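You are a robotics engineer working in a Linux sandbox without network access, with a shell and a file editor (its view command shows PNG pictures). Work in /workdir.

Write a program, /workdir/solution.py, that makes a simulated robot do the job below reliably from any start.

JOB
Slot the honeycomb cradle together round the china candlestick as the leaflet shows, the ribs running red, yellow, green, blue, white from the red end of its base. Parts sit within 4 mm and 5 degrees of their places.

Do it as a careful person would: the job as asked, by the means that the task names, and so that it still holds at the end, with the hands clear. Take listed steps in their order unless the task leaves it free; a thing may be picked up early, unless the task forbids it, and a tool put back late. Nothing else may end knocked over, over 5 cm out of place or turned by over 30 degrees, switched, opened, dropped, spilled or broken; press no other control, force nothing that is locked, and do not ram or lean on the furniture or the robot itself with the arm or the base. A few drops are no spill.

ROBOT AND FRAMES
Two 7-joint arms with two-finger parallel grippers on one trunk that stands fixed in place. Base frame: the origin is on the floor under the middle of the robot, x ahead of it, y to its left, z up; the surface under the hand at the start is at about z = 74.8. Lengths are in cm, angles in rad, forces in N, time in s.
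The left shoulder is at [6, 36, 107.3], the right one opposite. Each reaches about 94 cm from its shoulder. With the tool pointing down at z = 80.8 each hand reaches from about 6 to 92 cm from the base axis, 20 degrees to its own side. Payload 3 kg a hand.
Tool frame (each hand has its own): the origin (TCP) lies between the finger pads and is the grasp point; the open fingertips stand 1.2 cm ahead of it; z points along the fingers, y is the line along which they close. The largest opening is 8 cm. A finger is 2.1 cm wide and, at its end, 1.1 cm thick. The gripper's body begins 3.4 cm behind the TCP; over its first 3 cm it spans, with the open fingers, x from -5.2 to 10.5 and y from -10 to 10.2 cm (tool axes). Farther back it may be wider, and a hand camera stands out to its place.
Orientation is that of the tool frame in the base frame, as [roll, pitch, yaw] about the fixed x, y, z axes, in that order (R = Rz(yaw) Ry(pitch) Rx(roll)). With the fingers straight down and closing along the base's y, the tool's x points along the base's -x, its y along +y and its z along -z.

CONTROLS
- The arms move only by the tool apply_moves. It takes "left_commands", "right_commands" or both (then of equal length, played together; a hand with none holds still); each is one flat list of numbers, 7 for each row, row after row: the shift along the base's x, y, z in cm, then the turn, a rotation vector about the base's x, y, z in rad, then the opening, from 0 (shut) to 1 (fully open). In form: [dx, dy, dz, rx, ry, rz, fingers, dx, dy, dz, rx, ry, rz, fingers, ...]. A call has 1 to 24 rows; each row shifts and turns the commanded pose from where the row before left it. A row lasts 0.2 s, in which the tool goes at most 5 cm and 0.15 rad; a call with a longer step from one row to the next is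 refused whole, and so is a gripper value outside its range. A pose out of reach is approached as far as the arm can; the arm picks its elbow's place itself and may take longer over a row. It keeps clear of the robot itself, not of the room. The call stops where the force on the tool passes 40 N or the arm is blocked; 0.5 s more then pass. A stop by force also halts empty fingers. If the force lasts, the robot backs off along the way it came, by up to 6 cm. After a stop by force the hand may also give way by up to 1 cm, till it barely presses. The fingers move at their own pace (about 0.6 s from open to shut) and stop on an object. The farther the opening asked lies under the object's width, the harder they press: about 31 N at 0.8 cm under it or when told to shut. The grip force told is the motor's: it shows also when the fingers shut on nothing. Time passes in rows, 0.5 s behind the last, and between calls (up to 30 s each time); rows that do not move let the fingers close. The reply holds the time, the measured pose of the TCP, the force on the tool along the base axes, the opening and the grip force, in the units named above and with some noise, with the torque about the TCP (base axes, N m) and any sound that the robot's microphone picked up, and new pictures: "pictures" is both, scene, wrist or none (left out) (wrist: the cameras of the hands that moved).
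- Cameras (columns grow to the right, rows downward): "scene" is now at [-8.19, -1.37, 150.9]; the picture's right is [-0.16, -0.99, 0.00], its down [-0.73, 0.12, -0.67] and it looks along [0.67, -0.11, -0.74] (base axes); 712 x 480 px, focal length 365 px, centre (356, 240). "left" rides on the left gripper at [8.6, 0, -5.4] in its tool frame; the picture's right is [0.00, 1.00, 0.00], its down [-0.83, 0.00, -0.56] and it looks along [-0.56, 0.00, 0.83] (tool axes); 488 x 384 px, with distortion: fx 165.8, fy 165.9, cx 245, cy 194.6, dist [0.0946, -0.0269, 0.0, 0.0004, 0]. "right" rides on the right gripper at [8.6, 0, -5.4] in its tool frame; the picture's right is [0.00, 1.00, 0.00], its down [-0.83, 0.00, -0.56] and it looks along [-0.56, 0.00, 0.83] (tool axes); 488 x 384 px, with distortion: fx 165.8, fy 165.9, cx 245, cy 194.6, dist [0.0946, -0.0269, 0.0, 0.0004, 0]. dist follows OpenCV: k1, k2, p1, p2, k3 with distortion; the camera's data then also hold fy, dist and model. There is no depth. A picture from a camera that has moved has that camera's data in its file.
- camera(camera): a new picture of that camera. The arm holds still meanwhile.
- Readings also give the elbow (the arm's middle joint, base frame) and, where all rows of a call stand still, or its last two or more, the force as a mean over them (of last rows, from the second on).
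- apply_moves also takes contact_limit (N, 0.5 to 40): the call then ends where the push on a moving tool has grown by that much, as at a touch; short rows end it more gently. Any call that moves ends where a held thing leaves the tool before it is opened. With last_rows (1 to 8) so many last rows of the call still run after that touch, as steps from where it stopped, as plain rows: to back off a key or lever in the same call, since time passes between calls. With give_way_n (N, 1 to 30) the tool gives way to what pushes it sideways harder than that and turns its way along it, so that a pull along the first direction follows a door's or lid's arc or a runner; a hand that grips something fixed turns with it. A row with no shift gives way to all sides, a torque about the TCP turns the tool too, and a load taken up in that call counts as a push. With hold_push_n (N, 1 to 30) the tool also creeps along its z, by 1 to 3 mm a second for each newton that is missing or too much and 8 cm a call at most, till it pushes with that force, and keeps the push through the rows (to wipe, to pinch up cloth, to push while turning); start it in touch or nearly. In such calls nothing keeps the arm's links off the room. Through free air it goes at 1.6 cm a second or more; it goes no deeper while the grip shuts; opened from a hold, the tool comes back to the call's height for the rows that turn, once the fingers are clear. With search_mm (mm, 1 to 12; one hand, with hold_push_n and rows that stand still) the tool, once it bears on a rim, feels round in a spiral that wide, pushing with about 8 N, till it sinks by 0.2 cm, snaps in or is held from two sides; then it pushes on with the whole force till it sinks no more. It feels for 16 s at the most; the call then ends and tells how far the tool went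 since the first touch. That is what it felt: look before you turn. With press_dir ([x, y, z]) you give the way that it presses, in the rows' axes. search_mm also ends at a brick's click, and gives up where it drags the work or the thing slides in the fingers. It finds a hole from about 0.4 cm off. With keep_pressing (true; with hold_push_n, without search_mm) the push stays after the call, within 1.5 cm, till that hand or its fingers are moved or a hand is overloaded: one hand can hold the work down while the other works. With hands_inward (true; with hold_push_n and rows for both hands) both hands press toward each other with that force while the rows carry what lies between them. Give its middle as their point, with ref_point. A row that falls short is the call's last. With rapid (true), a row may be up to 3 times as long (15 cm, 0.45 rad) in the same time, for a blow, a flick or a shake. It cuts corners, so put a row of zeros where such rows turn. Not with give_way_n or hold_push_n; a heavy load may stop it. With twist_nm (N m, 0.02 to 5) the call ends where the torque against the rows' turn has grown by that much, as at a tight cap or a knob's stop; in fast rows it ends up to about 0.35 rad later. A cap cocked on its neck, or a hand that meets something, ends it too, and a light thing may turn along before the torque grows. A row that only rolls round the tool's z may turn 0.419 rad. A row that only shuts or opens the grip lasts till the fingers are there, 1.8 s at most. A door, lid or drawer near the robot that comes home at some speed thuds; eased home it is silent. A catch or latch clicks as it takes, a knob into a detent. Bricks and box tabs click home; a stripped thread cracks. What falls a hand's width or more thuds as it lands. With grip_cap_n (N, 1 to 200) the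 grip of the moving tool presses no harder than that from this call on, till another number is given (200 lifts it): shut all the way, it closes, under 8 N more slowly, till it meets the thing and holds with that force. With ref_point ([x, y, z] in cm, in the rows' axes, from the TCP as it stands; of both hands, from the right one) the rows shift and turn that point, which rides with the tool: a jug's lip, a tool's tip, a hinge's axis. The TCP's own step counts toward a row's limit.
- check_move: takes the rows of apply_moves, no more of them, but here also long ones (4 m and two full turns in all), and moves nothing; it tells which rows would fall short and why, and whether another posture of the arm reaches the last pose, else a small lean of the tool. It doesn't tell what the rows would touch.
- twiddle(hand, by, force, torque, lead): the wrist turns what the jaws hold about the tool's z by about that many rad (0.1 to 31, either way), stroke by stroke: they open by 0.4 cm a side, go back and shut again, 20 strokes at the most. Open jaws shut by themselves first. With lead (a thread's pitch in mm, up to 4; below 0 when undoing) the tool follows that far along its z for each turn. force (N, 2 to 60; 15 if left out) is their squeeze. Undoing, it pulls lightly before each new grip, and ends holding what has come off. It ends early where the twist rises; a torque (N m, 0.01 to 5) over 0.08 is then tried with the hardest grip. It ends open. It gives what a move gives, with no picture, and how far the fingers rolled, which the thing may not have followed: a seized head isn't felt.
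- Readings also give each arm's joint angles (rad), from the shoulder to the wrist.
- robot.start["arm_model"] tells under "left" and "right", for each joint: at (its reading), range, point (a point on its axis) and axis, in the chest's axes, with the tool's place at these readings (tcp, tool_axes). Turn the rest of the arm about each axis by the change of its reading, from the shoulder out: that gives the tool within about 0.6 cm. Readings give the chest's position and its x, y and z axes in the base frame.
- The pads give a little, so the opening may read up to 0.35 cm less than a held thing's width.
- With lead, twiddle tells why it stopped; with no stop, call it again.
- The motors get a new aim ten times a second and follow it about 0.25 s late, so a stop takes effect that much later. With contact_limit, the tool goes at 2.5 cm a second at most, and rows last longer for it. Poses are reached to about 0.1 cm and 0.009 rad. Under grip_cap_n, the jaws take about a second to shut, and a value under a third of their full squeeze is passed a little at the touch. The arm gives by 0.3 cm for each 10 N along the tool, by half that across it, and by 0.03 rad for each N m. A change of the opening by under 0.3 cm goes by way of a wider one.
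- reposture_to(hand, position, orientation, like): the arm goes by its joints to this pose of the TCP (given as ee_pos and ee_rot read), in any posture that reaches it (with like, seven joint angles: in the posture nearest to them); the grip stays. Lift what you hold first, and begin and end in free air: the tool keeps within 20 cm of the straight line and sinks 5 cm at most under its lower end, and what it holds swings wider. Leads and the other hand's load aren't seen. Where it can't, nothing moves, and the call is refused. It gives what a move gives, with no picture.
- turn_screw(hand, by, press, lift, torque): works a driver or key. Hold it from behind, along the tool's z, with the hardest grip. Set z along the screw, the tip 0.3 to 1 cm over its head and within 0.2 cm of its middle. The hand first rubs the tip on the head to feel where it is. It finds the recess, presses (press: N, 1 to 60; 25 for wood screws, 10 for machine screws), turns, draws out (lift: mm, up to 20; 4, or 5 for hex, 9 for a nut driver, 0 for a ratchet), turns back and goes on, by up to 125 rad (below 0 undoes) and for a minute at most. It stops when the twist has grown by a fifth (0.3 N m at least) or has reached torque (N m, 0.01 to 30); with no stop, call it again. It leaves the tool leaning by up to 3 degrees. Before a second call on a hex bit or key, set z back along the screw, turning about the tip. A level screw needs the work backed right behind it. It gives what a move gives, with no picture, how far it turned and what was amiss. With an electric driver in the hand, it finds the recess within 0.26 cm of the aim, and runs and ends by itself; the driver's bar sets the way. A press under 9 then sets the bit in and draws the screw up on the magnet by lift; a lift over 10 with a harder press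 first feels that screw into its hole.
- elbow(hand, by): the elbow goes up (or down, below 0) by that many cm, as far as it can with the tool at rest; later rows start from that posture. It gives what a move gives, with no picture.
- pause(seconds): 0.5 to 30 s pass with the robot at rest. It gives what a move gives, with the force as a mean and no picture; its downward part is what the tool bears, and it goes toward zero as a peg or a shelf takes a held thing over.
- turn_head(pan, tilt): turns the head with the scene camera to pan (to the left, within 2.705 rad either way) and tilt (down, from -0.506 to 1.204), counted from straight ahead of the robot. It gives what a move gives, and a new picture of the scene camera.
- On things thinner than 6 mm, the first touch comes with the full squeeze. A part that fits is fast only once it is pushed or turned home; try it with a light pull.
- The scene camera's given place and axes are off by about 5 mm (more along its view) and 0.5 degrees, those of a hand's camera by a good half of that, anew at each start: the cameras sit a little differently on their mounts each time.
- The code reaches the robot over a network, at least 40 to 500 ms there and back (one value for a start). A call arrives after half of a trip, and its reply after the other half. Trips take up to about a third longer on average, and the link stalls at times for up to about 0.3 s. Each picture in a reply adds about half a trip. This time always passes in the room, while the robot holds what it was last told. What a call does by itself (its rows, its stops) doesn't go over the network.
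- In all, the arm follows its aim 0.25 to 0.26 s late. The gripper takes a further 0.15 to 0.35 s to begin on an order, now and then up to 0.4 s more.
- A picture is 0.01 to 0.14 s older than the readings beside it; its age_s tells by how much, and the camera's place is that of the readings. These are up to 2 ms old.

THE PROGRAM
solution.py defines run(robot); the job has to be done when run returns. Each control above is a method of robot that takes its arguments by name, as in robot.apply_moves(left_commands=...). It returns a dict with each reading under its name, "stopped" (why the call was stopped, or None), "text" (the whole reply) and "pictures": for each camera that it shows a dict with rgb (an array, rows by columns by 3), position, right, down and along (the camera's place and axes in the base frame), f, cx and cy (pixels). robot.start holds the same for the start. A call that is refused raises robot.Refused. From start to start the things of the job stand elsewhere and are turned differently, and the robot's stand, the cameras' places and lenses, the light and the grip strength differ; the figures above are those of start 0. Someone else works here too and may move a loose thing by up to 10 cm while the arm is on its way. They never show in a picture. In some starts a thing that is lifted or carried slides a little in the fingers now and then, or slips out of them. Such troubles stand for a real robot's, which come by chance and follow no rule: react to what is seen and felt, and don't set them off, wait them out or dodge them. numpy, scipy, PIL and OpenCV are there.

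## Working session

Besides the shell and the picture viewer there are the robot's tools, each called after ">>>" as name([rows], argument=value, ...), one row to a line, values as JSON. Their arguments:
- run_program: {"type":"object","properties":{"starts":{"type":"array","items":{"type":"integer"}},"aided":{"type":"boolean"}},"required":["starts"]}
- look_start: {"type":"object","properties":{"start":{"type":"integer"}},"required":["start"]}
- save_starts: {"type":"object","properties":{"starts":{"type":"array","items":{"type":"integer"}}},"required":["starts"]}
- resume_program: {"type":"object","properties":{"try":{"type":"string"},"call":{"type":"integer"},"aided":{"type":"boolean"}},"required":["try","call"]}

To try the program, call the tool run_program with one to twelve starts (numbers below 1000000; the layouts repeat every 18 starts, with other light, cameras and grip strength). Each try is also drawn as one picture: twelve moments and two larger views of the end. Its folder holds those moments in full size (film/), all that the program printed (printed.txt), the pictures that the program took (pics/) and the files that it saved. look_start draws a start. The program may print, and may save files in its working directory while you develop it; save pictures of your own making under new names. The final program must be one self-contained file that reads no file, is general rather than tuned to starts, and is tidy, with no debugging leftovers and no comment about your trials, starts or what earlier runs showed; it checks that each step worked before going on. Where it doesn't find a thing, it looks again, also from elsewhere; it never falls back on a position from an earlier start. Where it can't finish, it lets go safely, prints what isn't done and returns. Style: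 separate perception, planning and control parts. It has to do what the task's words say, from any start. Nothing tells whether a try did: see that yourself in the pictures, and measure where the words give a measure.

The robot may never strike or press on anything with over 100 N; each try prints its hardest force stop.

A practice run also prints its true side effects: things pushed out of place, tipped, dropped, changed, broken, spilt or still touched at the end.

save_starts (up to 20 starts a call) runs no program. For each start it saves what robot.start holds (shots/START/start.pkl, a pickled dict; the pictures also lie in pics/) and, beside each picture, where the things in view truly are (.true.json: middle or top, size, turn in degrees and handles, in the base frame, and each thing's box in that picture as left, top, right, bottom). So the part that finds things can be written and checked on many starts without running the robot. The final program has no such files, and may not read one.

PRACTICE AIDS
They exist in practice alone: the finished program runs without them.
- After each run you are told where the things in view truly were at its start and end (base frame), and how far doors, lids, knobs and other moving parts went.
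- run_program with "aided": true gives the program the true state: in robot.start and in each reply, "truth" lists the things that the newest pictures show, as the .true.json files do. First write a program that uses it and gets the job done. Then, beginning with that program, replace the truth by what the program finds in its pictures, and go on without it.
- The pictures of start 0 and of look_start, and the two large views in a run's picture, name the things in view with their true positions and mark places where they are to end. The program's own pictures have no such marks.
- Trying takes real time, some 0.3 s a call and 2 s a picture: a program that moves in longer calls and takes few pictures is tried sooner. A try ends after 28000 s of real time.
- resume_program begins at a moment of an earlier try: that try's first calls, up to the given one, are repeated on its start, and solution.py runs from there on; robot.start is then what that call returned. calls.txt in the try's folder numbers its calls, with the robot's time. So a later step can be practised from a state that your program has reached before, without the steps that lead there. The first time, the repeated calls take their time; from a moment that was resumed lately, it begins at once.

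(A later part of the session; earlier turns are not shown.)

```bash
cd /workdir; cat runs/005_start5/printed.txt | cut -c1-260 | head -200
```

```text
   1.4 l park [ 50.3  20.5 101. ] err [-0.02  0.04 -0.05] [ 0.001 -0.001  0.001] F [0.1, -0.1, -0.6] [-0.02, -0.03, 0.0] w 7.98 0.2 q [ 0.3 -0.2  0.1  2.4  0.   0.9  0.3]  []
   3.0 r park [ 50.3 -41.5 101. ] err [-0.02  0.07  0.12] [0.    0.    0.001] F [-0.3, 1.0, 0.0] [-0.01, 0.0, 0.0] w 8.0 0.0 q [-0.  -0.2 -0.1  2.5 -0.   0.9 -0.1]  []
   4.7 r look [ 60.3 -38.5  95. ] err [ 0.   -0.01 -0.1 ] [0.    0.002 0.001] F [0.1, 0.6, -0.5] [0.04, -0.01, 0.01] w 8.0 0.0 q [ 0.   0.2 -0.1  2.2  0.   0.8 -0.1]  []
   6.4 r look [ 73.3 -34.5  96. ] err [-0.02 -0.08  0.01] [0.    0.002 0.001] F [0.0, 0.1, 0.4] [0.01, -0.01, -0.04] w 8.0 0.2 q [ 0.   0.5 -0.   1.7  0.   1.   0. ]  []
   9.3 r look [ 66.3 -27.5  96. ] err [-0.02 -0.04 -0.03] [ 0.002 -0.001  0.002] F [-0.2, 0.3, -0.2] [-0.02, -0.03, 0.0] w 8.0 0.1 q [-0.   0.3  0.2  2.  -0.1  0.9 -1.1]  []
  11.6 r look [ 60.3 -13.5  93. ] err [-0.04 -0.06 -0.03] [-0.003 -0.004 -0.   ] F [-0.5, -0.1, -1.6] [-0.02, 0.02, 0.01] w 8.0 0.1 q [ 0.2  0.3  0.2  2.1 -0.1  0.8 -0.1]  []
  13.5 r look [ 56.3 -15.5  95. ] err [-0.04  0.02  0.04] [0.003 0.002 0.   ] F [0.7, -0.3, -0.3] [-0.02, 0.02, 0.02] w 8.0 0.0 q [0.2 0.4 0.1 1.9 0.1 1.3 0.3]  []
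  15.7 r look [ 66.3 -29.5  94. ] err [0.02 0.02 0.03] [-0.003  0.003  0.003] F [-0.1, 0.6, -0.2] [-0.03, -0.02, 0.0] w 8.0 0.0 q [ 0.2  0.3 -0.1  2.   0.   0.8  0.9]  []
  17.6 r  [ 50.3 -41.5 101. ] err [0.03 0.03 0.01] [ 0.004 -0.003  0.004] F [0.2, 0.8, -0.4] [0.04, 0.05, -0.01] w 8.0 0.0 q [ 0.  -0.2 -0.2  2.5 -0.   0.9 -0.1]  []
  19.0 l look [60.3 19.5 95. ] err [ 0.03 -0.01  0.08] [0.001 0.002 0.001] F [-0.1, -0.1, -0.2] [-0.02, 0.0, -0.01] w 7.98 0.1 q [ 0.3  0.2  0.   2.1 -0.   0.8  0.3]  []
  20.7 l look [73.3 15.5 96. ] err [ 0.01 -0.12  0.02] [0.001 0.002 0.001] F [-0.2, 0.6, -0.1] [0.02, -0.02, 0.02] w 7.98 0.0 q [ 0.3  0.6  0.   1.5 -0.   1.   0.3]  []
  23.6 l look [66.3  8.5 96. ] err [ 0.05 -0.03 -0.01] [-0.     0.002 -0.004] F [0.3, 0.1, 0.1] [-0.01, -0.02, 0.01] w 7.98 0.1 q [ 0.2  0.5  0.3  1.7 -0.2  1.  -0.8]  []
  25.7 l look [60.3 -5.5 93. ] err [-0.03 -0.01 -0.08] [-0.002  0.004 -0.002] F [-0.5, 0.1, -0.4] [0.01, 0.02, -0.01] w 7.98 0.0 q [ 0.5  0.6  0.2  1.6 -0.1  0.9  0.2]  []
  27.6 l look [56.3 -3.5 95. ] err [ 0.05 -0.05 -0.03] [-0.    -0.001 -0.   ] F [-0.1, 0.2, -0.2] [-0.01, -0.02, 0.04] w 7.98 0.1 q [0.5 0.6 0.2 1.4 0.1 1.4 0.6]  []
  29.9 l look [66.3 10.5 94. ] err [ 0.09  0.01 -0.04] [ 0.     0.    -0.002] F [0.1, 0.5, 0.1] [-0.02, 0.0, -0.02] w 7.98 0.0 q [ 0.5  0.5 -0.1  1.8  0.   0.9  1.2]  []
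  32.5 l  [ 50.3  20.5 101. ] err [ 0.11 -0.16  0.05] [-0.004  0.004 -0.002] F [0.6, -0.7, 0.5] [-0.01, -0.01, -0.01] w 7.98 0.2 q [ 0.4 -0.2 -0.   2.4 -0.   0.9  0.3]  []
===== wall
  36.9 l pre [75.6  18.75 86.8 ] err [ 0.07 -0.03  0.15] [ 0.002 -0.004 -0.002] F [-0.3, 0.7, 0.6] [0.01, 0.0, 0.01] w 1.77 0.0 q [ 0.2  0.8  0.   1.5 -0.   0.9 -1.3]  []
  38.7 l down [75.6  18.75 83.3 ] err [ 0.02 -0.07  0.26] [-0.    -0.008 -0.002] F [-0.55, 0.37, 4.86] [-0.02, -0.14, -0.03] w 1.76 0.0 q [ 0.2  0.8  0.   1.5 -0.   0.8 -1.3]  []
  39.9 l grip [75.6  18.75 83.3 ] err [ 0.07 -0.07  0.28] [-0.    -0.006 -0.002] F [-0.1, 0.5, 4.73] [0.0, -0.13, -0.02] w 0.92 39.9 q [ 0.2  0.8  0.   1.5 -0.   0.8 -1.3]  []
   truth ([75.7, 16.5, 79.4], -90.0, 0)
  41.0 l lift [75.6  18.75 85.3 ] err [ 0.06 -0.05 -0.04] [ 0.002  0.002 -0.002] F [0.2, 0.3, 0.8] [-0.01, -0.01, -0.02] w 0.92 40.1 q [ 0.2  0.8  0.   1.5 -0.   0.9 -1.3]  []
  44.4 l hover [63.3  -7.25 87.9 ] err [-0.07  0.03  0.07] [ 0.002 -0.001 -0.002] F [0.3, -0.3, 0.0] [-0.01, -0.01, 0.01] w 0.92 40.1 q [ 0.6  0.7  0.1  1.5 -0.1  0.9 -0.9]  []
   expect [63.23 -9.46 84.07] truth ([63.2, -9.4, 83.8], -90.0, 1)
  46.9 l insert [63.3  -7.25 84.9 ] err [ 0.   -0.02  0.19] [-0.    -0.001 -0.002] F [-0.35, 0.45, 3.12] [0.0, -0.02, -0.02] w 0.91 39.8 q [ 0.6  0.8  0.1  1.5 -0.1  0.9 -0.9]  []
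  48.4 l grip [63.3  -7.25 84.9 ] err [-0.01 -0.03 -0.03] [-0.    -0.001 -0.002] F [-0.05, 0.07, 1.31] [0.01, 0.03, 0.02] w 1.79 0.1 q [ 0.6  0.8  0.1  1.5 -0.1  0.9 -0.9]  []
  50.0 l clear [63.3  -7.25 92.9 ] err [-0.02 -0.05 -0.04] [-0.    -0.001 -0.002] F [0.1, -0.3, -0.5] [-0.01, 0.03, -0.01] w 1.79 0.1 q [ 0.6  0.7  0.1  1.5 -0.1  1.  -0.9]  []
   target [63.3 -9.5 81. ] truth ([63.2, -9.5, 80.9], -90.0, 0)
===== wall
  52.8 l pre [78.7  18.75 86.8 ] err [0.06 0.   0.03] [-0.    -0.001 -0.002] F [0.4, -0.4, 0.6] [0.02, -0.01, 0.01] w 1.79 0.1 q [ 0.2  0.9  0.   1.3 -0.   1.  -1.3]  []
  54.7 l down [78.7  18.75 83.3 ] err [ 0.05 -0.11 -0.04] [-0.    -0.001 -0.002] F [-0.11, 0.12, -0.21] [0.0, 0.01, 0.0] w 1.79 0.2 q [ 0.2  0.9  0.   1.3 -0.   0.9 -1.3]  []
  55.9 l grip [78.7  18.75 83.3 ] err [ 0.04 -0.1  -0.03] [-0.    -0.001 -0.002] F [-0.07, -0.06, 0.27] [0.01, 0.02, 0.04] w 0.9 40.0 q [ 0.2  0.9  0.   1.3 -0.   0.9 -1.3]  []
   truth ([78.7, 16.5, 79.4], -90.0, 1)
  57.0 l lift [78.7  18.75 85.3 ] err [ 0.04 -0.02 -0.1 ] [-0.    -0.001 -0.002] F [0.5, 0.5, -0.4] [0.05, 0.03, 0.02] w 0.9 39.7 q [ 0.2  0.9  0.   1.3 -0.   1.  -1.3]  []
  60.8 l hover [53.3  -7.25 87.9 ] err [-0.04 -0.12 -0.1 ] [-0.    -0.001 -0.002] F [-0.1, -0.8, -0.7] [0.03, -0.01, 0.0] w 0.9 40.1 q [ 0.6  0.5  0.1  1.9 -0.1  0.8 -0.8]  []
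   expect [53.26 -9.62 83.9 ] truth ([53.2, -9.5, 83.9], -90.0, 0)
  63.1 l insert [53.3  -7.25 84.9 ] err [ 0.   -0.01  0.03] [-0.    -0.001 -0.002] F [0.31, -0.01, -0.43] [-0.02, -0.02, -0.03] w 0.9 40.6 q [ 0.6  0.6  0.1  1.9 -0.1  0.7 -0.8]  []
  64.7 l grip [53.3  -7.25 84.9 ] err [ 0.   -0.01  0.04] [-0.    -0.001 -0.002] F [-0.15, -0.04, 0.09] [0.02, 0.01, -0.01] w 1.8 0.1 q [ 0.6  0.6  0.1  1.9 -0.1  0.7 -0.8]  []
  66.3 l clear [53.3  -7.25 92.9 ] err [0.03 0.1  0.04] [-0.    -0.001 -0.002] F [-1.1, 0.1, -0.3] [0.01, -0.02, 0.04] w 1.8 0.1 q [ 0.6  0.4  0.2  1.8 -0.1  0.9 -0.8]  []
   target [53.3 -9.5 81. ] truth ([53.2, -9.4, 80.9], -90.0, 0)
===== red-taped lower
  70.2 l pre [53.2 15.7 83. ] err [0.02 0.03 0.01] [ 0.001 -0.002 -0.004] F [-0.2, -0.2, -0.2] [-0.04, -0.01, 0.01] w 1.8 0.2 q [ 0.5  0.3 -0.1  2.3  0.1  0.5  0.4]  []
  72.0 l down [53.2 15.7 79.5] err [-0.04  0.05 -0.01] [ 0.001 -0.002 -0.004] F [0.31, -0.32, -0.13] [-0.02, -0.01, 0.0] w 1.8 0.0 q [ 0.5  0.4 -0.1  2.3  0.1  0.4  0.3]  []
  73.2 l grip [53.2 15.7 79.5] err [-0.05  0.05 -0.01] [ 0.001 -0.002 -0.004] F [-0.14, 0.35, 0.02] [-0.02, 0.02, -0.01] w 0.9 39.3 q [ 0.5  0.4 -0.1  2.3  0.1  0.4  0.3]  []
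   truth ([56.5, 15.7, 77.3], 0.0, 1)
  74.3 l lift [53.2 15.7 81.5] err [-0.11 -0.02  0.03] [ 0.001 -0.002 -0.004] F [0.1, 0.0, -0.5] [0.0, 0.03, -0.01] w 0.9 40.3 q [ 0.5  0.4 -0.1  2.3  0.1  0.4  0.3]  []
  76.9 l hover [55.  -0.5 91.1] err [-0.01 -0.04 -0.02] [ 0.001 -0.002 -0.004] F [-1.5, -0.7, -0.2] [-0.02, 0.0, -0.04] w 0.9 39.3 q [ 0.7  0.4 -0.   2.   0.   0.8  0.6]  []
   expect [58.29 -0.55 88.89] truth ([58.3, -0.6, 88.9], 0.0, 1)
  79.5 l insert [55.  -0.5 82.4] err [ 0.04 -0.    5.29] [ 0.001 -0.    -0.004] F [0.2, 0.4, 0.6] [0.0, -0.01, 0.01] w 0.9 40.4 q [ 0.7  0.4 -0.   2.   0.   0.7  0.6] STOP stopped in row 9 (left hand): the force on the tool changed by as much as was asked; the
  80.8 l grip [55.04 -0.5  87.69] err [ 0.02 -0.01  0.03] [ 0.001 -0.002 -0.004] F [0.26, -0.06, 0.05] [0.0, 0.04, -0.01] w 1.79 0.0 q [ 0.7  0.4 -0.   2.   0.   0.7  0.6]  []
  82.3 l clear [55.04 -0.5  95.69] err [-0.15  0.05  0.02] [ 0.001 -0.002 -0.004] F [-0.7, -0.3, -0.6] [0.0, 0.03, 0.0] w 1.79 0.0 q [ 0.7  0.3 -0.   2.   0.   0.9  0.6]  []
   target [58.3 -0.5 78.9] truth ([58.2, -0.5, 78.8], 0.0, 0)
===== yellow-taped lower
  85.2 l pre [53.2 25.6 83. ] err [-0.04  0.04  0.04] [ 0.001 -0.002 -0.004] F [0.0, 1.2, 1.3] [0.02, -0.03, -0.02] w 1.79 0.1 q [ 0.4  0.3 -0.2  2.5  0.1  0.4  0.1]  []
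  87.1 l down [53.2 25.6 79.5] err [ 0.01  0.07 -0.03] [ 0.001 -0.002 -0.004] F [0.19, 0.29, 0.07] [-0.02, -0.01, -0.01] w 1.79 0.2 q [ 0.4  0.4 -0.1  2.4  0.1  0.3  0.1]  []
  88.3 l grip [53.2 25.6 79.5] err [ 0.01  0.07 -0.02] [ 0.001 -0.002 -0.004] F [0.06, -0.45, 0.02] [-0.02, -0.01, -0.02] w 0.94 40.2 q [ 0.4  0.4 -0.1  2.4  0.1  0.3  0.1]  []
   truth ([56.5, 25.6, 77.3], 0.0, 1)
  89.4 l lift [53.2 25.6 81.5] err [-0.03 -0.03  0.  ] [ 0.001 -0.002 -0.002] F [0.3, 0.1, 0.0] [-0.03, 0.05, 0.01] w 0.94 40.3 q [ 0.4  0.3 -0.1  2.4  0.1  0.4  0.1]  []
  92.5 l hover [55.  -5.  91.1] err [ 0.03  0.07 -0.  ] [ 0.001 -0.002 -0.004] F [0.6, 0.2, 0.6] [0.02, -0.03, 0.01] w 0.94 39.7 q [ 0.7  0.5 -0.   1.9  0.   0.8  0.7]  []
   expect [58.33 -4.94 88.91] truth ([58.3, -4.9, 88.9], 0.0, 1)
  97.2 l insert [55.  -5.  82.4] err [-0.01  0.03  0.55] [-0.009 -0.002 -0.004] F [0.18, 2.05, 8.9] [-0.07, 0.05, 0.02] w 0.93 40.1 q [ 0.7  0.6 -0.   1.9  0.   0.7  0.7] STOP stopped in row 20 (left hand): the force on the tool changed by as much as was asked
  98.5 l grip [54.99 -4.97 82.95] err [0.01 0.   0.  ] [-0.009 -0.002 -0.004] F [-0.14, -0.21, 0.35] [0.02, 0.0, -0.02] w 1.84 0.1 q [ 0.7  0.6 -0.   1.9  0.   0.7  0.7]  []
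 100.0 l clear [54.99 -4.97 90.95] err [-0.03  0.05 -0.07] [-0.009 -0.002 -0.004] F [0.0, 0.3, 0.2] [0.01, -0.01, 0.01] w 1.84 0.0 q [ 0.7  0.5 -0.   1.9  0.   0.8  0.7]  []
   target [58.3 -5.  78.9] truth ([58.3, -5.0, 78.8], 0.0, 0)
 105.3 l  [ 50.3  20.5 101. ] err [ 0.01 -0.04  0.06] [ 0.008  0.003 -0.006] F [0.1, 0.2, -0.1] [0.01, 0.0, -0.01] w 1.84 0.0 q [ 0.5 -0.2 -0.1  2.4 -0.   0.9 -2.6]  []
===== green-taped lower
 107.5 l pre [49.6 12.4 82.4] err [-0.03  0.08 -0.09] [ 0.01   0.003 -0.001] F [-0.5, 0.0, -0.3] [-0.03, 0.0, -0.01] w 1.84 0.0 q [ 0.6  0.3 -0.2  2.4 -1.3  0.1 -1.5]  []
 109.4 l down [49.6 12.4 78.9] err [ 0.04 -0.01 -0.01] [ 0.01   0.003 -0.001] F [0.12, 0.01, 0.1] [-0.03, 0.0, 0.0] w 1.84 0.0 q [ 0.7  0.5 -0.3  2.4 -1.5  0.  -1.2]  []
 110.6 l grip [49.6 12.4 78.9] err [ 0.03 -0.02  0.  ] [ 0.01   0.003 -0.001] F [0.06, -0.18, 0.03] [0.01, 0.01, -0.05] w 0.93 39.5 q [ 0.7  0.4 -0.3  2.4 -1.5  0.  -1.2]  []
   truth ([56.5, 12.4, 77.3], 0.0, 1)
 111.7 l lift [49.6 12.4 80.9] err [ 0.06 -0.05  0.05] [ 0.01   0.003 -0.001] F [1.1, 0.0, -0.5] [0.02, 0.05, 0.03] w 0.93 39.7 q [ 0.6  0.4 -0.3  2.4 -1.3  0.1 -1.4]  []
 114.5 l hover [51.4 -9.5 90.5] err [ 0.01 -0.06  0.07] [0.005 0.002 0.   ] F [-0.7, -1.0, 0.5] [0.01, -0.03, 0.02] w 0.93 40.2 q [ 0.7  0.4  0.1  2.  -0.7  0.5 -1.8]  []
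   expect [58.31 -9.55 88.96] truth ([58.3, -9.5, 89.0], 0.0, 0)
 117.4 l insert [51.4 -9.5 80.5] err [ 0.07 -0.04  5.74] [ 0.001 -0.002  0.003] F [-0.4, -0.4, 1.0] [-0.01, 0.0, 0.01] w 0.93 39.3 q [ 0.7  0.5  0.1  2.  -0.7  0.5 -1.7] STOP stopped in row 11 (left hand): the force on the tool changed by as much as was asked;
 118.7 l grip [51.47 -9.54 86.24] err [0.01 0.01 0.02] [0.003 0.007 0.003] F [0.2, 0.19, 0.69] [-0.01, -0.01, 0.0] w 1.84 0.1 q [ 0.7  0.5  0.1  2.  -0.7  0.5 -1.7]  []
 120.3 l clear [51.47 -9.54 94.24] err [ 0.   -0.07  0.04] [0.006 0.004 0.   ] F [-0.4, 0.9, -0.8] [-0.03, -0.01, -0.01] w 1.84 0.0 q [ 0.7  0.4  0.1  2.  -0.6  0.6 -1.9]  []
   target [58.3 -9.5 78.9] truth ([58.3, -9.6, 78.8], 0.0, 0)
===== blue-taped lower
 123.6 l pre [49.6 22.3 82.4] err [0.   0.02 0.12] [0.005 0.002 0.   ] F [-0.4, -0.1, 0.8] [-0.01, 0.02, -0.02] w 1.84 0.1 q [ 0.4  0.3 -0.3  2.5 -1.7 -0.  -1.3]  []
 125.5 l down [49.6 22.3 78.9] err [0.06 0.03 0.68] [-0.01 -0.    0.  ] F [-0.48, 2.81, 16.19] [-0.44, 0.09, -0.04] w 1.78 0.0 q [ 0.3  0.4 -0.1  2.4 -2.1  0.  -0.9]  []
 126.7 l grip [49.6 22.3 78.9] err [ 0.05 -0.06  0.68] [-0.004 -0.003 -0.002] F [-1.32, 1.1, 15.93] [-0.34, 0.1, -0.04] w 0.91 39.9 q [ 0.3  0.4 -0.1  2.4 -2.1  0.  -0.9]  []
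   truth ([56.5, 22.3, 77.3], 0.0, 0)
 127.7 l lift [49.6 22.3 80.9] err [0.03 0.03 0.01] [ 0.006 -0.002 -0.002] F [0.6, -0.4, -0.3] [-0.03, 0.01, 0.02] w 0.91 39.6 q [ 0.4  0.3 -0.2  2.4 -1.9 -0.  -1.1]  []
 131.4 l hover [ 51.4 -14.   90.5] err [-0.07 -0.   -0.01] [ 0.006 -0.002 -0.002] F [0.7, 0.3, 0.2] [0.02, -0.03, 0.03] w 0.91 40.2 q [ 0.8  0.5  0.1  1.9 -0.6  0.6 -1.8]  []
   expect [ 58.23 -14.    88.9 ] truth ([58.2, -13.9, 88.2], 0.0, 1)
 134.4 l insert [ 51.4 -14.   80.5] err [ 0.08 -0.06  5.73] [ 0.006 -0.004 -0.002] F [0.1, 0.1, 0.8] [0.05, 0.02, -0.02] w 0.91 40.2 q [ 0.8  0.6  0.1  1.9 -0.7  0.5 -1.7] STOP stopped in row 11 (left hand): the force on the tool changed by as much as was aske
 135.7 l grip [ 51.48 -14.06  86.23] err [-0.08  0.12 -0.1 ] [ 0.006  0.005 -0.001] F [-0.01, -0.23, 0.9] [0.02, 0.02, 0.03] w 1.83 0.0 q [ 0.8  0.6  0.1  1.9 -0.7  0.5 -1.8]  []
 137.3 l clear [ 51.48 -14.06  94.23] err [-0.11  0.06 -0.12] [ 0.006  0.007 -0.001] F [0.4, -0.2, 0.2] [-0.01, 0.0, -0.01] w 1.83 0.0 q [ 0.8  0.4  0.1  1.9 -0.6  0.7 -1.8]  []
   target [ 58.3 -14.   78.9] truth ([58.3, -14.0, 78.8], 0.0, 0)
===== white-taped lower
 140.7 l pre [49.6 19.  82.4] err [-0.09  0.03 -0.07] [0.008 0.002 0.   ] F [0.5, -1.1, 0.4] [-0.02, -0.01, -0.03] w 1.83 0.0 q [ 0.5  0.3 -0.3  2.5 -1.5  0.  -1.3]  []
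 142.6 l down [49.6 19.  78.9] err [-0.03 -0.03  0.  ] [0.008 0.002 0.   ] F [0.18, -0.21, -0.3] [0.02, -0.03, 0.0] w 1.83 0.0 q [ 0.5  0.4 -0.2  2.4 -1.9  0.  -1. ]  []
 143.8 l grip [49.6 19.  78.9] err [-0.04 -0.03  0.  ] [0.008 0.002 0.   ] F [0.16, -0.23, 0.04] [0.01, 0.04, -0.03] w 0.88 39.3 q [ 0.5  0.4 -0.2  2.4 -1.9  0.  -1. ]  []
   truth ([56.5, 19.0, 77.3], 0.0, 0)
 144.9 l lift [49.6 19.  80.9] err [-0.01  0.06 -0.01] [0.008 0.004 0.   ] F [0.6, -0.2, 0.1] [0.0, 0.05, 0.01] w 0.88 40.0 q [ 0.5  0.4 -0.3  2.4 -1.7 -0.  -1.2]  []
 148.5 l hover [ 51.4 -18.5  90.5] err [-0.17  0.06 -0.08] [0.008 0.002 0.   ] F [0.1, -0.7, -0.1] [0.0, -0.01, 0.04] w 0.87 40.1 q [ 0.8  0.6  0.1  1.7 -0.6  0.7 -1.8]  []
   expect [ 58.13 -18.43  88.81] truth ([58.2, -18.4, 88.8], 0.0, 0)
 153.6 l insert [ 51.4 -18.5  80.5] err [-0.08  0.08  0.12] [ 0.01  -0.004  0.002] F [0.33, 0.35, 2.77] [0.07, -0.14, 0.03] w 0.87 39.8 q [ 0.9  0.8  0.   1.7 -0.7  0.5 -1.7]  []
 155.1 l grip [ 51.4 -18.5  80.5] err [-0.13  0.07  0.  ] [0.012 0.003 0.004] F [-0.46, -0.09, 0.84] [0.01, -0.05, 0.02] w 1.82 0.0 q [ 0.9  0.8  0.   1.7 -0.7  0.5 -1.7]  []
 156.7 l clear [ 51.4 -18.5  88.5] err [-0.11  0.07 -0.06] [0.008 0.003 0.   ] F [0.5, -0.1, -0.3] [0.0, 0.0, -0.02] w 1.82 0.1 q [ 0.8  0.6  0.1  1.7 -0.6  0.7 -1.8]  []
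   target [ 58.3 -18.5  78.9] truth ([58.3, -18.4, 78.8], 0.0, 0)
 162.3 l  [ 50.3  20.5 101. ] err [-0.06  0.06 -0.05] [-0.004 -0.005 -0.004] F [0.5, 0.4, 0.3] [-0.02, -0.01, -0.03] w 1.82 0.2 q [ 0.3 -0.2 -0.   2.4  0.   0.9  0.3]  []
 165.9 r pre [ 71.5 -26.5  84.6] err [ 0.04 -0.01 -0.03] [-0.004 -0.    -0.007] F [0.4, -0.3, 0.0] [0.0, -0.02, 0.03] w 6.0 0.0 q [ 0.1  0.6  0.   1.8 -0.   0.7 -1.4]  []
 167.8 r  [ 71.5 -26.5  78.6] err [ 0.25 -0.19  0.24] [0.017 0.025 0.007] F [3.22, -5.05, 6.3] [0.54, 0.71, 0.28] w 6.0 0.0 q [ 0.1  0.8  0.1  1.7 -0.   0.7 -1.4]  []
 169.5 r grip [ 71.5 -26.5  78.6] err [ 0.26 -0.22  0.21] [0.016 0.019 0.005] F [3.3, -5.31, 5.29] [0.66, 0.77, 0.31] w 4.09 40.6 q [ 0.1  0.8  0.1  1.7 -0.   0.7 -1.4]  []
 172.0 r lift [ 71.5 -26.5  81.6] err [ 0.11  0.02 -0.07] [ 0.005 -0.002  0.004] F [1.21, 0.08, -1.97] [0.09, -0.06, 0.23] w 4.09 39.7 q [ 0.1  0.7  0.1  1.8 -0.   0.7 -1.4]  []
([71.5, -36.4, 79.5], 91.0, 98)
 176.8 r hover [58.3  0.7 90.2] err [ 2.06 -2.36  2.02] [-0.009 -0.015  0.023] F [0.5, -0.1, -1.9] [-0.11, -0.11, 0.33] w 4.14 39.9 q [ 0.4  0.5  0.1  1.8 -0.1  0.8 -1. ] STOP stopped in row 22 (right hand): the force on the tool passed its limit at 50 N (the 
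([61.1, -11.7, 90.5], 89.0, 96)
 178.3 r insert [58.3  0.7 81.7] err [ 2.01 -2.44  9.85] [-0.011 -0.011  0.018] F [-0.6, -0.6, -1.1] [0.03, 0.06, -0.02] w 4.11 40.2 q [ 0.4  0.5  0.1  1.8 -0.1  0.8 -1. ] STOP stopped in row 4 (right hand): the force on the tool changed by as much as was aske
([60.8, -10.8, 86.2], 90.0, 116)
 179.6 r grip [60.31 -1.74 91.55] err [ 0.01 -0.02  0.05] [-0.007 -0.013  0.007] F [0.05, -0.51, -0.54] [0.01, -0.01, 0.0] w 4.62 0.0 q [ 0.4  0.5  0.1  1.9 -0.1  0.8 -0.9]  []
([58.2, -9.5, 81.2], 0.0, 90)
 182.4 r clear [ 60.31  -1.74 101.55] err [-0.01  0.    0.15] [-0.007 -0.013  0.007] F [-0.7, -0.7, -0.2] [-0.02, 0.01, -0.01] w 4.62 0.1 q [ 0.4  0.3  0.2  1.8 -0.1  1.  -1. ]  []
target [58.3 -9.5 81.4] ([58.2, -9.5, 81.2], 0.0, 90)
===== red-taped upper
 186.3 r pre [ 56.5 -34.7  82.8] err [-0.1  -0.02  0.04] [-0.014  0.005  0.009] F [-0.5, -0.4, 0.4] [0.01, -0.02, 0.02] w 1.78 0.0 q [ 0.2  0.3 -0.1  2.4  0.1  0.4 -0. ]  []
 188.2 r down [ 56.5 -34.7  79.3] err [ 0.09 -0.04  0.32] [-0.009  0.002  0.012] F [-3.0, -0.62, 6.95] [0.21, -0.04, 0.05] w 1.76 0.0 q [ 0.1  0.4 -0.1  2.4  0.1  0.4 -0. ]  []
 189.6 r grip [ 56.5 -34.7  79.3] err [0.09 0.01 0.3 ] [-0.004 -0.002  0.013] F [-0.65, -0.68, 6.95] [0.13, -0.02, 0.01] w 0.93 39.4 q [ 0.1  0.4 -0.1  2.4  0.1  0.4 -0.1]  []
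   truth ([56.5, -34.7, 77.4], 0.0, 0)
 190.7 r lift [ 56.5 -34.7  81.3] err [-0.05  0.02  0.05] [-0.009  0.002  0.011] F [0.2, 0.0, 0.2] [-0.02, 0.02, -0.01] w 0.88 40.3 q [ 0.1  0.4 -0.1  2.4  0.1  0.4 -0. ]  []
 194.0 r hover [58.3 -0.5 90.9] err [-0.06  0.02  0.07] [-0.013  0.003  0.011] F [-0.7, -0.2, 0.1] [0.06, -0.01, 0.03] w 0.88 39.6 q [ 0.6  0.4  0.   1.9 -0.   0.8  0.6]  []
   expect [58.23 -0.5  89.07] truth ([58.2, -0.5, 88.8], 0.0, 0)
 197.3 r insert [58.3 -0.5 85.9] err [0.03 0.03 0.18] [-0.011 -0.002  0.011] F [-1.18, -0.3, 5.36] [0.02, -0.09, -0.03] w 0.88 39.6 q [ 0.6  0.5  0.   1.9 -0.   0.7  0.6]  []
 198.8 r grip [58.3 -0.5 85.9] err [0.02 0.04 0.18] [-0.011 -0.002  0.011] F [0.02, -0.05, 0.31] [-0.01, 0.02, -0.04] w 1.84 0.1 q [ 0.6  0.5  0.   1.9 -0.   0.7  0.6]  []
 200.4 r clear [58.3 -0.5 93.9] err [-0.03 -0.07 -0.05] [-0.009  0.007  0.011] F [-0.3, -0.7, -0.2] [0.03, -0.04, -0.01] w 1.84 0.1 q [ 0.6  0.4  0.   1.9 -0.   0.9  0.6]  []
   target [58.3 -0.5 84. ] truth ([58.2, -0.5, 83.9], 0.0, 0)
===== yellow-taped upper
 204.4 r pre [ 56.5 -44.6  82.8] err [-0.07  0.02 -0.11] [-0.009  0.007  0.011] F [-0.4, 0.1, -0.5] [0.01, 0.02, 0.01] w 1.84 0.0 q [ 0.   0.3 -0.2  2.3  0.1  0.5 -0.3]  []
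 206.3 r down [ 56.5 -44.6  79.3] err [0.15 0.08 0.3 ] [-0.004  0.002  0.013] F [-1.98, 0.35, 6.66] [0.22, -0.05, 0.01] w 1.83 0.7 q [ 0.   0.4 -0.2  2.3  0.2  0.4 -0.3]  []
 207.9 r grip [ 56.5 -44.6  79.3] err [0.15 0.06 0.32] [-0.005 -0.     0.014] F [-1.14, 0.2, 8.33] [0.2, -0.01, 0.0] w 0.91 40.1 q [ 0.   0.4 -0.2  2.3  0.2  0.4 -0.3]  []
   truth ([56.5, -44.6, 77.4], 0.0, 1)
 209.0 r lift [ 56.5 -44.6  81.3] err [ 0.08  0.07 -0.15] [-0.012  0.005  0.013] F [-0.7, 0.5, -1.5] [-0.01, -0.01, 0.05] w 0.95 39.9 q [ 0.   0.4 -0.2  2.3  0.1  0.4 -0.3]  []
 212.6 r hover [58.3 -5.  90.9] err [ 0.05  0.07 -0.04] [-0.011  0.003  0.013] F [-0.1, -0.6, 0.2] [-0.01, 0.01, 0.0] w 0.95 40.3 q [ 0.5  0.4  0.   2.  -0.   0.8  0.5]  []
   expect [58.34 -4.95 88.96] truth ([58.2, -5.0, 88.7], 1.0, 1)
 215.7 r insert [58.3 -5.  85.9] err [0.09 0.05 0.21] [-0.011 -0.     0.013] F [-1.53, -0.48, 4.38] [0.0, 0.0, -0.01] w 0.95 40.3 q [ 0.5  0.5  0.   2.  -0.   0.7  0.5]  []
 218.3 r grip [58.3 -5.  85.9] err [0.09 0.04 0.21] [-0.011 -0.     0.013] F [0.05, -0.1, 0.05] [0.03, 0.02, -0.03] w 1.81 0.0 q [ 0.5  0.5  0.   2.  -0.   0.7  0.5]  []
 219.9 r clear [58.3 -5.  93.9] err [ 0.02 -0.02 -0.03] [-0.007  0.007  0.013] F [-0.9, 0.2, -0.4] [0.01, 0.0, 0.01] w 1.81 0.1 q [ 0.5  0.3  0.   2.  -0.   0.8  0.5]  []
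   target [58.3 -5.  84. ] truth ([58.2, -5.0, 83.9], 1.0, 0)
===== green-taped upper
 223.1 r pre [ 56.5 -38.   82.8] err [ 0.17 -0.04 -0.05] [-0.009  0.007  0.013] F [-0.1, 1.0, 0.0] [-0.01, -0.01, 0.0] w 1.81 0.1 q [ 0.1  0.3 -0.2  2.4  0.1  0.5 -0.1]  []
 225.1 r down [ 56.5 -38.   79.3] err [0.03 0.03 0.26] [-0.013  0.003  0.011] F [-1.76, 0.5, 5.98] [-0.15, -0.02, 0.02] w 1.81 0.0 q [ 0.1  0.4 -0.1  2.4  0.1  0.4 -0.1]  []
 226.2 r grip [ 56.5 -38.   79.3] err [0.06 0.03 0.26] [-0.016 -0.     0.007] F [-2.34, -0.05, 7.58] [-0.08, 0.0, -0.1] w 0.93 39.9 q [ 0.1  0.4 -0.1  2.4  0.1  0.4 -0.1]  []
   truth ([56.5, -38.0, 77.4], 0.0, 0)
 227.3 r lift [ 56.5 -38.   81.3] err [ 0.01 -0.03 -0.06] [-0.013  0.003  0.011] F [-0.3, 0.4, 0.1] [0.0, -0.04, 0.01] w 0.94 39.8 q [ 0.1  0.4 -0.1  2.4  0.1  0.4 -0.1]  []
 230.5 r hover [58.3 -9.5 90.9] err [ 0.07 -0.   -0.03] [-0.011  0.005  0.009] F [-0.1, -0.4, 0.9] [0.01, -0.02, 0.03] w 0.94 39.9 q [ 0.4  0.3  0.   2.1 -0.   0.7  0.5]  []
   expect [58.36 -9.52 88.97] truth ([58.3, -9.5, 88.7], 0.0, 0)
 233.6 r insert [58.3 -9.5 85.9] err [ 0.04 -0.    0.14] [-0.011 -0.     0.009] F [-0.66, -0.11, 2.51] [0.01, -0.12, 0.02] w 0.94 39.9 q [ 0.5  0.4 -0.   2.1 -0.   0.6  0.5]  []
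 234.9 r grip [58.3 -9.5 85.9] err [ 0.03 -0.01  0.  ] [-0.011  0.007  0.009] F [-0.1, 0.02, 0.72] [0.01, -0.04, 0.05] w 1.81 0.1 q [ 0.5  0.4 -0.   2.1 -0.   0.6  0.5]  []
 236.5 r clear [58.3 -9.5 93.9] err [-0.02 -0.07  0.  ] [-0.011  0.007  0.009] F [-0.5, -0.7, -0.1] [0.0, 0.03, -0.03] w 1.81 0.0 q [ 0.5  0.3 -0.   2.1 -0.   0.8  0.5]  []
   target [58.3 -9.5 84. ] truth ([58.3, -9.5, 83.9], 0.0, 0)
===== blue-taped upper
 239.2 r pre [ 56.5 -31.4  82.8] err [0.   0.03 0.03] [-0.011  0.007  0.009] F [-0.1, -0.8, -0.4] [-0.01, 0.0, 0.0] w 1.81 0.1 q [ 0.2  0.3 -0.1  2.4  0.1  0.5  0. ]  []
 240.8 r down [ 56.5 -31.4  79.3] err [0.47 0.47 2.03] [0.09  0.016 0.02 ] F [-3.8, 3.31, 40.34] [-0.11, 0.01, -0.04] w 1.81 0.0 q [ 0.1  0.4  0.   2.3  0.2  0.4 -0.1] STOP stopped in row 6 (right hand): the force on the tool passed its limit at 42 N (the read
 242.1 r grip [ 56.97 -30.93  81.33] err [-0.03 -0.16  0.07] [-0.014 -0.001 -0.003] F [-0.06, -0.16, 1.74] [0.09, 0.02, -0.04] w 0.04 29.5 q [ 0.1  0.4 -0.   2.3  0.2  0.4 -0.1]  []
   truth ([56.3, -31.4, 77.4], 0.0, 0)
 242.9 r lift [ 56.5 -31.4  81.3] err [ 0.19 -0.02  0.66] [ 0.012 -0.    -0.006] F [1.9, 0.4, 10.7] [0.93, 0.37, -0.06] w 0.04 29.3 q [ 0.2  0.4 -0.1  2.4  0.1  0.4  0. ]  []
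 245.5 r hover [ 58.3 -14.   90.9] err [-0.21 -0.09 -0.69] [-0.03  -0.002  0.002] F [0.0, 0.7, 0.2] [0.04, 0.01, -0.02] w 0.04 30.1 q [ 0.4  0.3 -0.   2.2 -0.   0.7  0.4]  []
   expect [ 58.09 -14.15  88.31] truth ([56.3, -31.4, 77.4], 0.0, 0)
 248.4 r insert [ 58.3 -14.   85.9] err [-0.05 -0.    0.04] [-0.005 -0.003 -0.   ] F [0.18, -0.27, -0.11] [-0.02, -0.02, -0.03] w 0.04 29.3 q [ 0.4  0.4  0.   2.2 -0.   0.6  0.4]  []
 249.5 r grip [ 58.3 -14.   85.9] err [-0.04 -0.03  0.05] [ 0.002 -0.005 -0.001] F [0.17, 0.02, 0.31] [0.01, -0.05, 0.01] w 1.8 0.1 q [ 0.4  0.4  0.   2.2 -0.   0.6  0.4]  []
 251.1 r clear [ 58.3 -14.   93.9] err [-0.08 -0.04  0.03] [ 0.002 -0.005  0.002] F [-0.6, 0.4, 0.4] [-0.03, 0.0, -0.02] w 1.8 0.0 q [ 0.4  0.2  0.   2.1 -0.   0.8  0.4]  []
   target [ 58.3 -14.   84. ] truth ([56.3, -31.4, 77.4], 0.0, 0)
===== white-taped upper
 254.0 r pre [ 56.5 -41.3  82.8] err [ 0.14 -0.06  0.08] [ 0.002 -0.005 -0.001] F [1.2, -0.7, 0.0] [0.0, 0.01, -0.02] w 1.8 0.0 q [ 0.1  0.3 -0.1  2.4  0.1  0.4 -0.2]  []
 255.9 r down [ 56.5 -41.3  79.3] err [ 0.05 -0.07  0.03] [ 0.002 -0.005 -0.001] F [-0.01, -0.02, -0.15] [-0.02, 0.02, -0.02] w 1.8 0.1 q [ 0.1  0.4 -0.2  2.4  0.2  0.4 -0.2]  []
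 256.9 r grip [ 56.5 -41.3  79.3] err [ 0.05 -0.07  0.03] [ 0.002 -0.005 -0.001] F [-0.01, 0.32, 0.27] [0.0, 0.02, -0.03] w 0.92 40.1 q [ 0.1  0.4 -0.2  2.4  0.2  0.4 -0.2]  []
   truth ([56.6, -41.3, 77.4], 0.0, 1)
 258.0 r lift [ 56.5 -41.3  81.3] err [-0.06 -0.07  0.  ] [ 0.001 -0.003 -0.001] F [0.5, -0.3, 0.6] [-0.03, -0.02, 0.0] w 0.92 40.1 q [ 0.1  0.4 -0.2  2.4  0.2  0.4 -0.2]  []
 260.8 r hover [ 58.3 -18.5  90.9] err [0.06 0.   0.01] [ 0.002 -0.003 -0.001] F [-0.4, 0.4, -0.3] [0.01, 0.0, -0.01] w 0.92 39.7 q [ 0.4  0.2 -0.   2.2  0.   0.7  0.3]  []
   expect [ 58.37 -18.5   89.01] truth ([58.4, -18.5, 89.0], 0.0, 1)
 264.1 r insert [ 58.3 -18.5  85.9] err [ 0.   -0.04 -0.03] [ 0.002 -0.005 -0.001] F [0.32, 0.02, -0.04] [-0.03, -0.01, -0.02] w 0.93 40.4 q [ 0.3  0.3 -0.   2.2  0.   0.6  0.3]  []
 265.7 r grip [ 58.3 -18.5  85.9] err [ 0.   -0.04 -0.03] [ 0.002 -0.003 -0.001] F [-0.09, -0.27, 0.18] [0.04, 0.01, 0.02] w 1.81 0.0 q [ 0.3  0.3 -0.   2.2  0.   0.6  0.3]  []
 267.2 r clear [ 58.3 -18.5  93.9] err [-0.02 -0.07  0.1 ] [ 0.002 -0.005 -0.001] F [-0.4, -1.0, -0.3] [0.04, 0.03, 0.05] w 1.81 0.1 q [ 0.3  0.2 -0.   2.2  0.   0.8  0.3]  []
   target [ 58.3 -18.5  84. ] truth ([58.3, -18.5, 83.9], 0.0, 0)
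 270.1 r  [ 50.3 -41.5 101. ] err [ 0.08  0.03 -0.05] [ 0.001 -0.003  0.002] F [0.6, -0.2, 0.1] [0.0, -0.02, 0.03] w 1.81 0.1 q [ 0.1 -0.2 -0.2  2.5 -0.1  0.9 -0.1]  []
===== rail
 273.9 l pre [69.4 19.5 81. ] err [-0.08  0.11  0.13] [-0.009  0.004 -0.007] F [0.4, -0.6, 0.5] [-0.02, -0.01, -0.05] w 1.82 0.2 q [ 0.2  0.7  0.1  1.8 -0.1  0.7 -1.3]  []
 275.8 l down [69.4 19.5 77.5] err [0.07 0.02 0.49] [-0.007 -0.007 -0.006] F [-1.74, 1.09, 8.04] [0.08, -0.19, -0.01] w 1.78 0.2 q [ 0.2  0.7  0.1  1.8 -0.1  0.6 -1.3]  []
 276.9 l grip [69.4 19.5 77.5] err [0.08 0.02 0.48] [-0.007 -0.009 -0.004] F [-2.41, 1.06, 8.85] [0.01, -0.18, 0.09] w 0.89 40.0 q [ 0.2  0.7  0.1  1.8 -0.1  0.6 -1.3]  []
   truth ([69.5, 16.5, 76.6], -90.0, 1)
 278.0 l lift [69.4 19.5 79.5] err [-0.12  0.06 -0.08] [-0.005  0.002 -0.005] F [0.1, 0.0, -0.1] [0.01, -0.02, 0.02] w 0.89 40.2 q [ 0.2  0.7  0.1  1.8 -0.1  0.6 -1.3]  []
 281.2 l hover [61.1 -6.5 90.4] err [-0.04  0.09 -0.07] [-0.007 -0.001 -0.005] F [-0.3, -0.4, -0.1] [0.03, 0.03, 0.03] w 0.89 40.0 q [ 0.5  0.6  0.2  1.6 -0.1  0.9 -0.9]  []
   expect [61.05 -9.42 89.45] truth ([61.0, -9.4, 89.0], -90.0, 1)
 283.4 l insert [61.1 -6.5 87.4] err [-0.1   0.12  0.29] [-0.007  0.002 -0.004] F [1.8, -0.49, 6.19] [-0.01, 0.01, 0.02] w 0.89 40.1 q [ 0.5  0.7  0.1  1.6 -0.1  0.9 -0.9] STOP stopped in row 8 (left hand): the force on the tool changed by as much as was asked
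 284.7 l grip [61.   -6.38 87.69] err [0.   0.   0.01] [-0.007  0.002 -0.004] F [0.18, -0.12, 0.4] [-0.01, -0.02, 0.0] w 1.8 0.0 q [ 0.5  0.7  0.1  1.6 -0.1  0.9 -0.9]  []
 286.3 l clear [61.   -6.38 95.69] err [-0.02 -0.01 -0.08] [-0.008  0.002 -0.004] F [1.3, 0.2, -0.1] [-0.01, 0.02, -0.01] w 1.8 0.0 q [ 0.5  0.6  0.1  1.6 -0.1  1.  -0.9]  []
   target [61.1 -9.5 86.5] truth ([61.0, -9.4, 86.1], -90.0, 0)
===== rail
 289.4 l pre [72.5 19.5 81. ] err [ 0.13  0.   -0.02] [-0.007  0.002 -0.004] F [-1.1, 0.4, -0.4] [0.03, 0.03, 0.03] w 1.8 0.1 q [ 0.2  0.8  0.1  1.6 -0.1  0.7 -1.3]  []
 291.3 l down [72.5 19.5 77.5] err [ 0.04 -0.02  0.03] [-0.007  0.002 -0.004] F [-0.06, -0.03, 0.35] [0.04, 0.02, 0.02] w 1.8 0.0 q [ 0.2  0.8  0.1  1.6 -0.   0.7 -1.3]  []
 292.4 l grip [72.5 19.5 77.5] err [ 0.03 -0.02  0.03] [-0.007  0.002 -0.004] F [0.05, -0.12, 0.11] [-0.02, 0.02, -0.02] w 0.9 39.6 q [ 0.2  0.8  0.1  1.6 -0.   0.7 -1.3]  []
   truth ([72.5, 16.5, 76.6], -90.0, 0)
 293.5 l lift [72.5 19.5 79.5] err [-0.02 -0.05 -0.04] [-0.007  0.002 -0.004] F [0.2, -0.9, -0.5] [-0.02, 0.0, 0.02] w 0.9 40.2 q [ 0.2  0.8  0.1  1.6 -0.   0.7 -1.3]  []
 296.9 l hover [55.5 -6.5 90.4] err [ 0.07  0.02 -0.01] [-0.012  0.002 -0.003] F [0.1, 0.2, -0.8] [-0.01, 0.02, -0.01] w 0.9 39.9 q [ 0.6  0.5  0.2  1.8 -0.1  0.8 -0.8]  []
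   expect [55.56 -9.49 89.53] truth ([55.5, -9.5, 89.5], -90.0, 0)
 299.1 l insert [55.5 -6.5 87.4] err [0.02 0.03 0.32] [-0.012  0.002 -0.003] F [-1.2, -0.1, 0.4] [-0.01, -0.03, 0.02] w 0.9 39.9 q [ 0.6  0.6  0.2  1.8 -0.1  0.8 -0.8] STOP stopped in row 7 (left hand): the force on the tool changed by as much as was asked; th
 300.6 l grip [55.52 -6.47 87.72] err [0. 0. 0.] [-0.012  0.002 -0.003] F [0.07, -0.09, 0.07] [0.0, 0.01, 0.01] w 1.8 0.0 q [ 0.6  0.6  0.2  1.8 -0.1  0.8 -0.8]  []
 302.1 l clear [55.52 -6.47 95.72] err [-0.05 -0.01 -0.12] [-0.012  0.002 -0.003] F [-0.3, -0.3, -0.2] [0.01, -0.03, -0.01] w 1.8 0.0 q [ 0.5  0.4  0.2  1.8 -0.1  0.9 -0.8]  []
   target [55.5 -9.5 86.5] truth ([55.4, -9.5, 86.1], -90.0, 0)
```

```bash
cd /workdir; for s in 13 17 10; do echo "#### $s"; grep -n -A14 "r pre" runs/005_start$s/printed.txt | head -15 | cut -c1-400| sed 's/q \[[^]]*\]//'; done; grep -h -o "STOP.*" runs/005_start*/printed.txt | sed 's/row [0-9]*/row N/' | sort | uniq -c | sort -rn | cut -c1-600
```

```text
#### 13
103: 208.7 r pre [ 71.5 -26.5  84.6] err [-0.2   0.38 -0.14] [-0.004  0.005  0.002] F [-0.4, 0.7, -0.3] [-0.01, -0.03, -0.03] w 6.02 0.1   []
104- 211.4 r  [ 71.5 -26.5  78.6] err [ 0.47 -0.18  0.24] [0.015 0.011 0.007] F [2.68, -3.34, 4.15] [0.41, 0.54, 0.18] w 6.02 0.0   []
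105- 213.3 r grip [ 71.5 -26.5  78.6] err [ 0.44 -0.2   0.25] [0.014 0.009 0.006] F [3.7, -3.0, 3.03] [0.32, 0.55, 0.27] w 4.1 43.0   []
106- 216.5 r lift [ 71.5 -26.5  81.6] err [ 0.31 -0.07 -0.04] [ 0.005 -0.005  0.009] F [1.81, -0.46, -2.58] [0.14, -0.04, 0.28] w 4.1 42.9   []
107-([71.5, -36.5, 79.5], 119.0, 98)
108- 222.2 r hover [58.3  0.7 90.2] err [ 0.86 -0.89  1.66] [-0.014 -0.007  0.014] F [13.4, -15.08, 23.9] [-0.68, 0.39, 0.62] w 4.07 43.5   []
109-([59.8, -10.3, 91.5], -167.0, 88)
110- 224.1 r insert [58.3  0.7 81.7] err [ 1.04 -0.74 10.3 ] [-0.014 -0.007  0.021] F [3.1, 0.6, 2.1] [-0.06, 0.01, 0.18] w 4.07 42.6  STOP stopped in row 3 (right hand): the force on the tool changed by as much as was asked; the commanded pose now lies on the row's line, as far along as the tool got []
111-([60.1, -10.2, 91.6], -166.0, 88)
112- 227.1 r grip [ 5.934e+01 -4.000e-02  9.200e+01] err [0.08 0.03 0.03] [-0.012 -0.007  0.025] F [0.97, 0.04, -0.29] [0.0, -0.01, -0.02] w 4.36 0.2   []
113-([74.6, -2.8, 76.8], -135.0, 96)
114- 230.1 r clear [ 5.934e+01 -4.000e-02  1.020e+02] err [-0.05 -0.14 -0.31] [-0.012 -0.009  0.019] F [-0.6, -0.3, 0.2] [-0.02, -0.01, 0.02] w 4.58 0.1   []
115-target [58.3 -9.5 81.4] ([74.5, -2.9, 76.8], -135.0, 96)
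116-===== red-taped upper
117: 234.8 r pre [ 56.5 -34.7  82.8] err [-0.17  0.2  -0.15] [-0.008  0.015  0.011] F [0.6, -0.1, -0.7] [0.01, -0.01, 0.0] w 1.77 0.0   []
#### 17
103: 162.5 r pre [ 71.5 -16.5  84.6] err [-0.02 -0.11  0.07] [-0.003 -0.002  0.002] F [-0.8, 0.0, 1.1] [-0.02, 0.03, 0.01] w 6.01 0.1   []
104- 164.6 r  [ 71.5 -16.5  78.6] err [ 0.16 -0.35  0.26] [0.01  0.014 0.007] F [3.21, -4.37, 4.89] [0.48, 0.63, 0.25] w 6.01 0.0   []
105- 166.2 r grip [ 71.5 -16.5  78.6] err [ 0.15 -0.36  0.21] [0.01  0.014 0.007] F [2.38, -4.23, 3.09] [0.53, 0.39, 0.11] w 3.98 26.5   []
106- 168.7 r lift [ 71.5 -16.5  81.6] err [ 0.03 -0.14  0.1 ] [ 0.002  0.    -0.002] F [-0.09, -0.01, -2.32] [0.15, -0.01, 0.04] w 3.98 26.8   []
107-([71.5, -26.5, 81.2], -39.0, 89)
108- 174.0 r hover [58.3 10.7 90.2] err [-0.06  0.01  0.2 ] [-0.003 -0.001  0.005] F [-0.07, -0.17, -2.26] [0.19, 0.0, 0.02] w 3.98 26.4   []
109-([58.3, 0.9, 90.0], -46.0, 89)
110- 178.8 r insert [58.3 10.7 81.7] err [-0.05  0.01  1.45] [-0.003 -0.001  0.005] F [-0.7, 0.7, -2.7] [0.17, 0.08, 0.01] w 3.98 26.8  STOP stopped in row 21 (right hand): the force on the tool changed by as much as was asked; the commanded pose now lies on the row's line, as far along as the tool got []
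111-([58.3, 0.9, 82.7], -46.0, 89)
112- 180.1 r grip [58.25 10.71 83.15] err [ 0.  -0.1  0. ] [-0.003 -0.001  0.005] F [0.15, 0.22, -0.25] [0.0, 0.03, 0.02] w 4.49 0.1   []
113-([58.2, 0.3, 81.3], -6.0, 90)
114- 182.8 r clear [58.25 10.71 93.15] err [ 0.02  0.   -0.06] [-0.003  0.002  0.005] F [0.4, -0.3, -0.8] [0.03, -0.03, 0.0] w 4.49 0.0   []
115-target [58.3  0.5 81.4] ([58.2, 0.3, 81.3], -6.0, 90)
116-===== red-taped upper
117: 186.7 r pre [ 56.5 -24.7  82.8] err [-0.06 -0.16  0.01] [-0.004  0.002  0.   ] F [-0.1, -1.4, -0.1] [0.01, 0.01, 0.01] w 1.8 0.1   []
#### 10
103: 194.7 r pre [ 76.5 -16.5  84.6] err [ 0.26 -0.25  0.03] [0.003 0.004 0.004] F [-0.3, -0.3, -0.1] [0.01, 0.02, 0.03] w 6.0 0.0   []
104- 197.2 r  [ 76.5 -16.5  78.6] err [ 0.22 -0.41  0.12] [0.016 0.014 0.005] F [2.17, -3.24, 3.36] [0.36, 0.43, 0.14] w 6.0 0.0   []
105- 199.2 r grip [ 76.5 -16.5  78.6] err [ 0.19 -0.43  0.14] [0.014 0.011 0.004] F [2.64, -3.73, 2.67] [0.32, 0.48, 0.28] w 3.98 33.1   []
106- 202.1 r lift [ 76.5 -16.5  81.6] err [ 0.15 -0.21 -0.13] [ 0.007  0.002 -0.   ] F [0.07, -0.03, -2.18] [0.15, -0.01, -0.01] w 3.98 33.1   []
107-([76.6, -26.5, 81.1], -86.0, 90)
108- 207.7 r hover [63.3 10.7 90.2] err [ 0.01 -0.18 -0.16] [ 0.007  0.002 -0.   ] F [0.12, 0.31, -2.35] [0.17, -0.03, 0.01] w 3.98 32.6   []
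109-([63.3, 0.7, 89.6], -89.0, 90)
110- 213.1 r insert [63.3 10.7 81.7] err [ 0.05 -0.11  1.45] [ 0.007  0.004 -0.   ] F [0.5, -0.1, -2.2] [0.19, 0.04, -0.03] w 3.98 32.7  STOP stopped in row 22 (right hand): the force on the tool changed by as much as was asked; the commanded pose now lies on the row's line, as far along as the tool got []
111-([63.3, 0.8, 82.7], -115.0, 90)
112- 214.9 r grip [63.35 10.59 83.15] err [-0.01  0.    0.01] [ 0.007  0.004 -0.   ] F [0.01, 0.02, -0.53] [0.01, 0.02, -0.02] w 4.49 0.0   []
113-([63.2, 0.1, 81.3], -16.0, 89)
114- 217.8 r clear [63.35 10.59 93.15] err [ 0.09  0.03 -0.13] [ 0.007  0.004 -0.   ] F [-0.5, -0.6, 0.3] [-0.01, -0.01, 0.01] w 4.49 0.0   []
115-target [63.3  0.5 81.4] ([63.2, 0.1, 81.3], -16.0, 89)
116-===== red-taped upper
117: 222.2 r pre [ 61.5 -24.7  82.8] err [-0.11 -0.23 -0.06] [ 0.002 -0.002  0.002] F [-0.2, -0.1, 1.6] [0.02, 0.0, 0.01] w 1.77 0.1   []
     22 STOP stopped in row N (left hand): the force on the tool changed by as much as was asked; the commanded pose now lies on the row's line, as far along as the tool got []
      6 STOP stopped in row N (right hand): the force on the tool changed by as much as was asked; the commanded pose now lies on the row's line, as far along as the tool got []
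      1 STOP stopped in row N (right hand): the force on the tool passed its limit at 50 N (the readings are from after the stop); the commanded pose is now the measured one []
      1 STOP stopped in row N (right hand): the force on the tool passed its limit at 42 N (the readings are from after the stop); the commanded pose is now the measured one []
      1 STOP stopped in row N (right hand): the force on the tool passed its limit at 40 N (the readings are from after the stop); the commanded pose is now the measured one []
```

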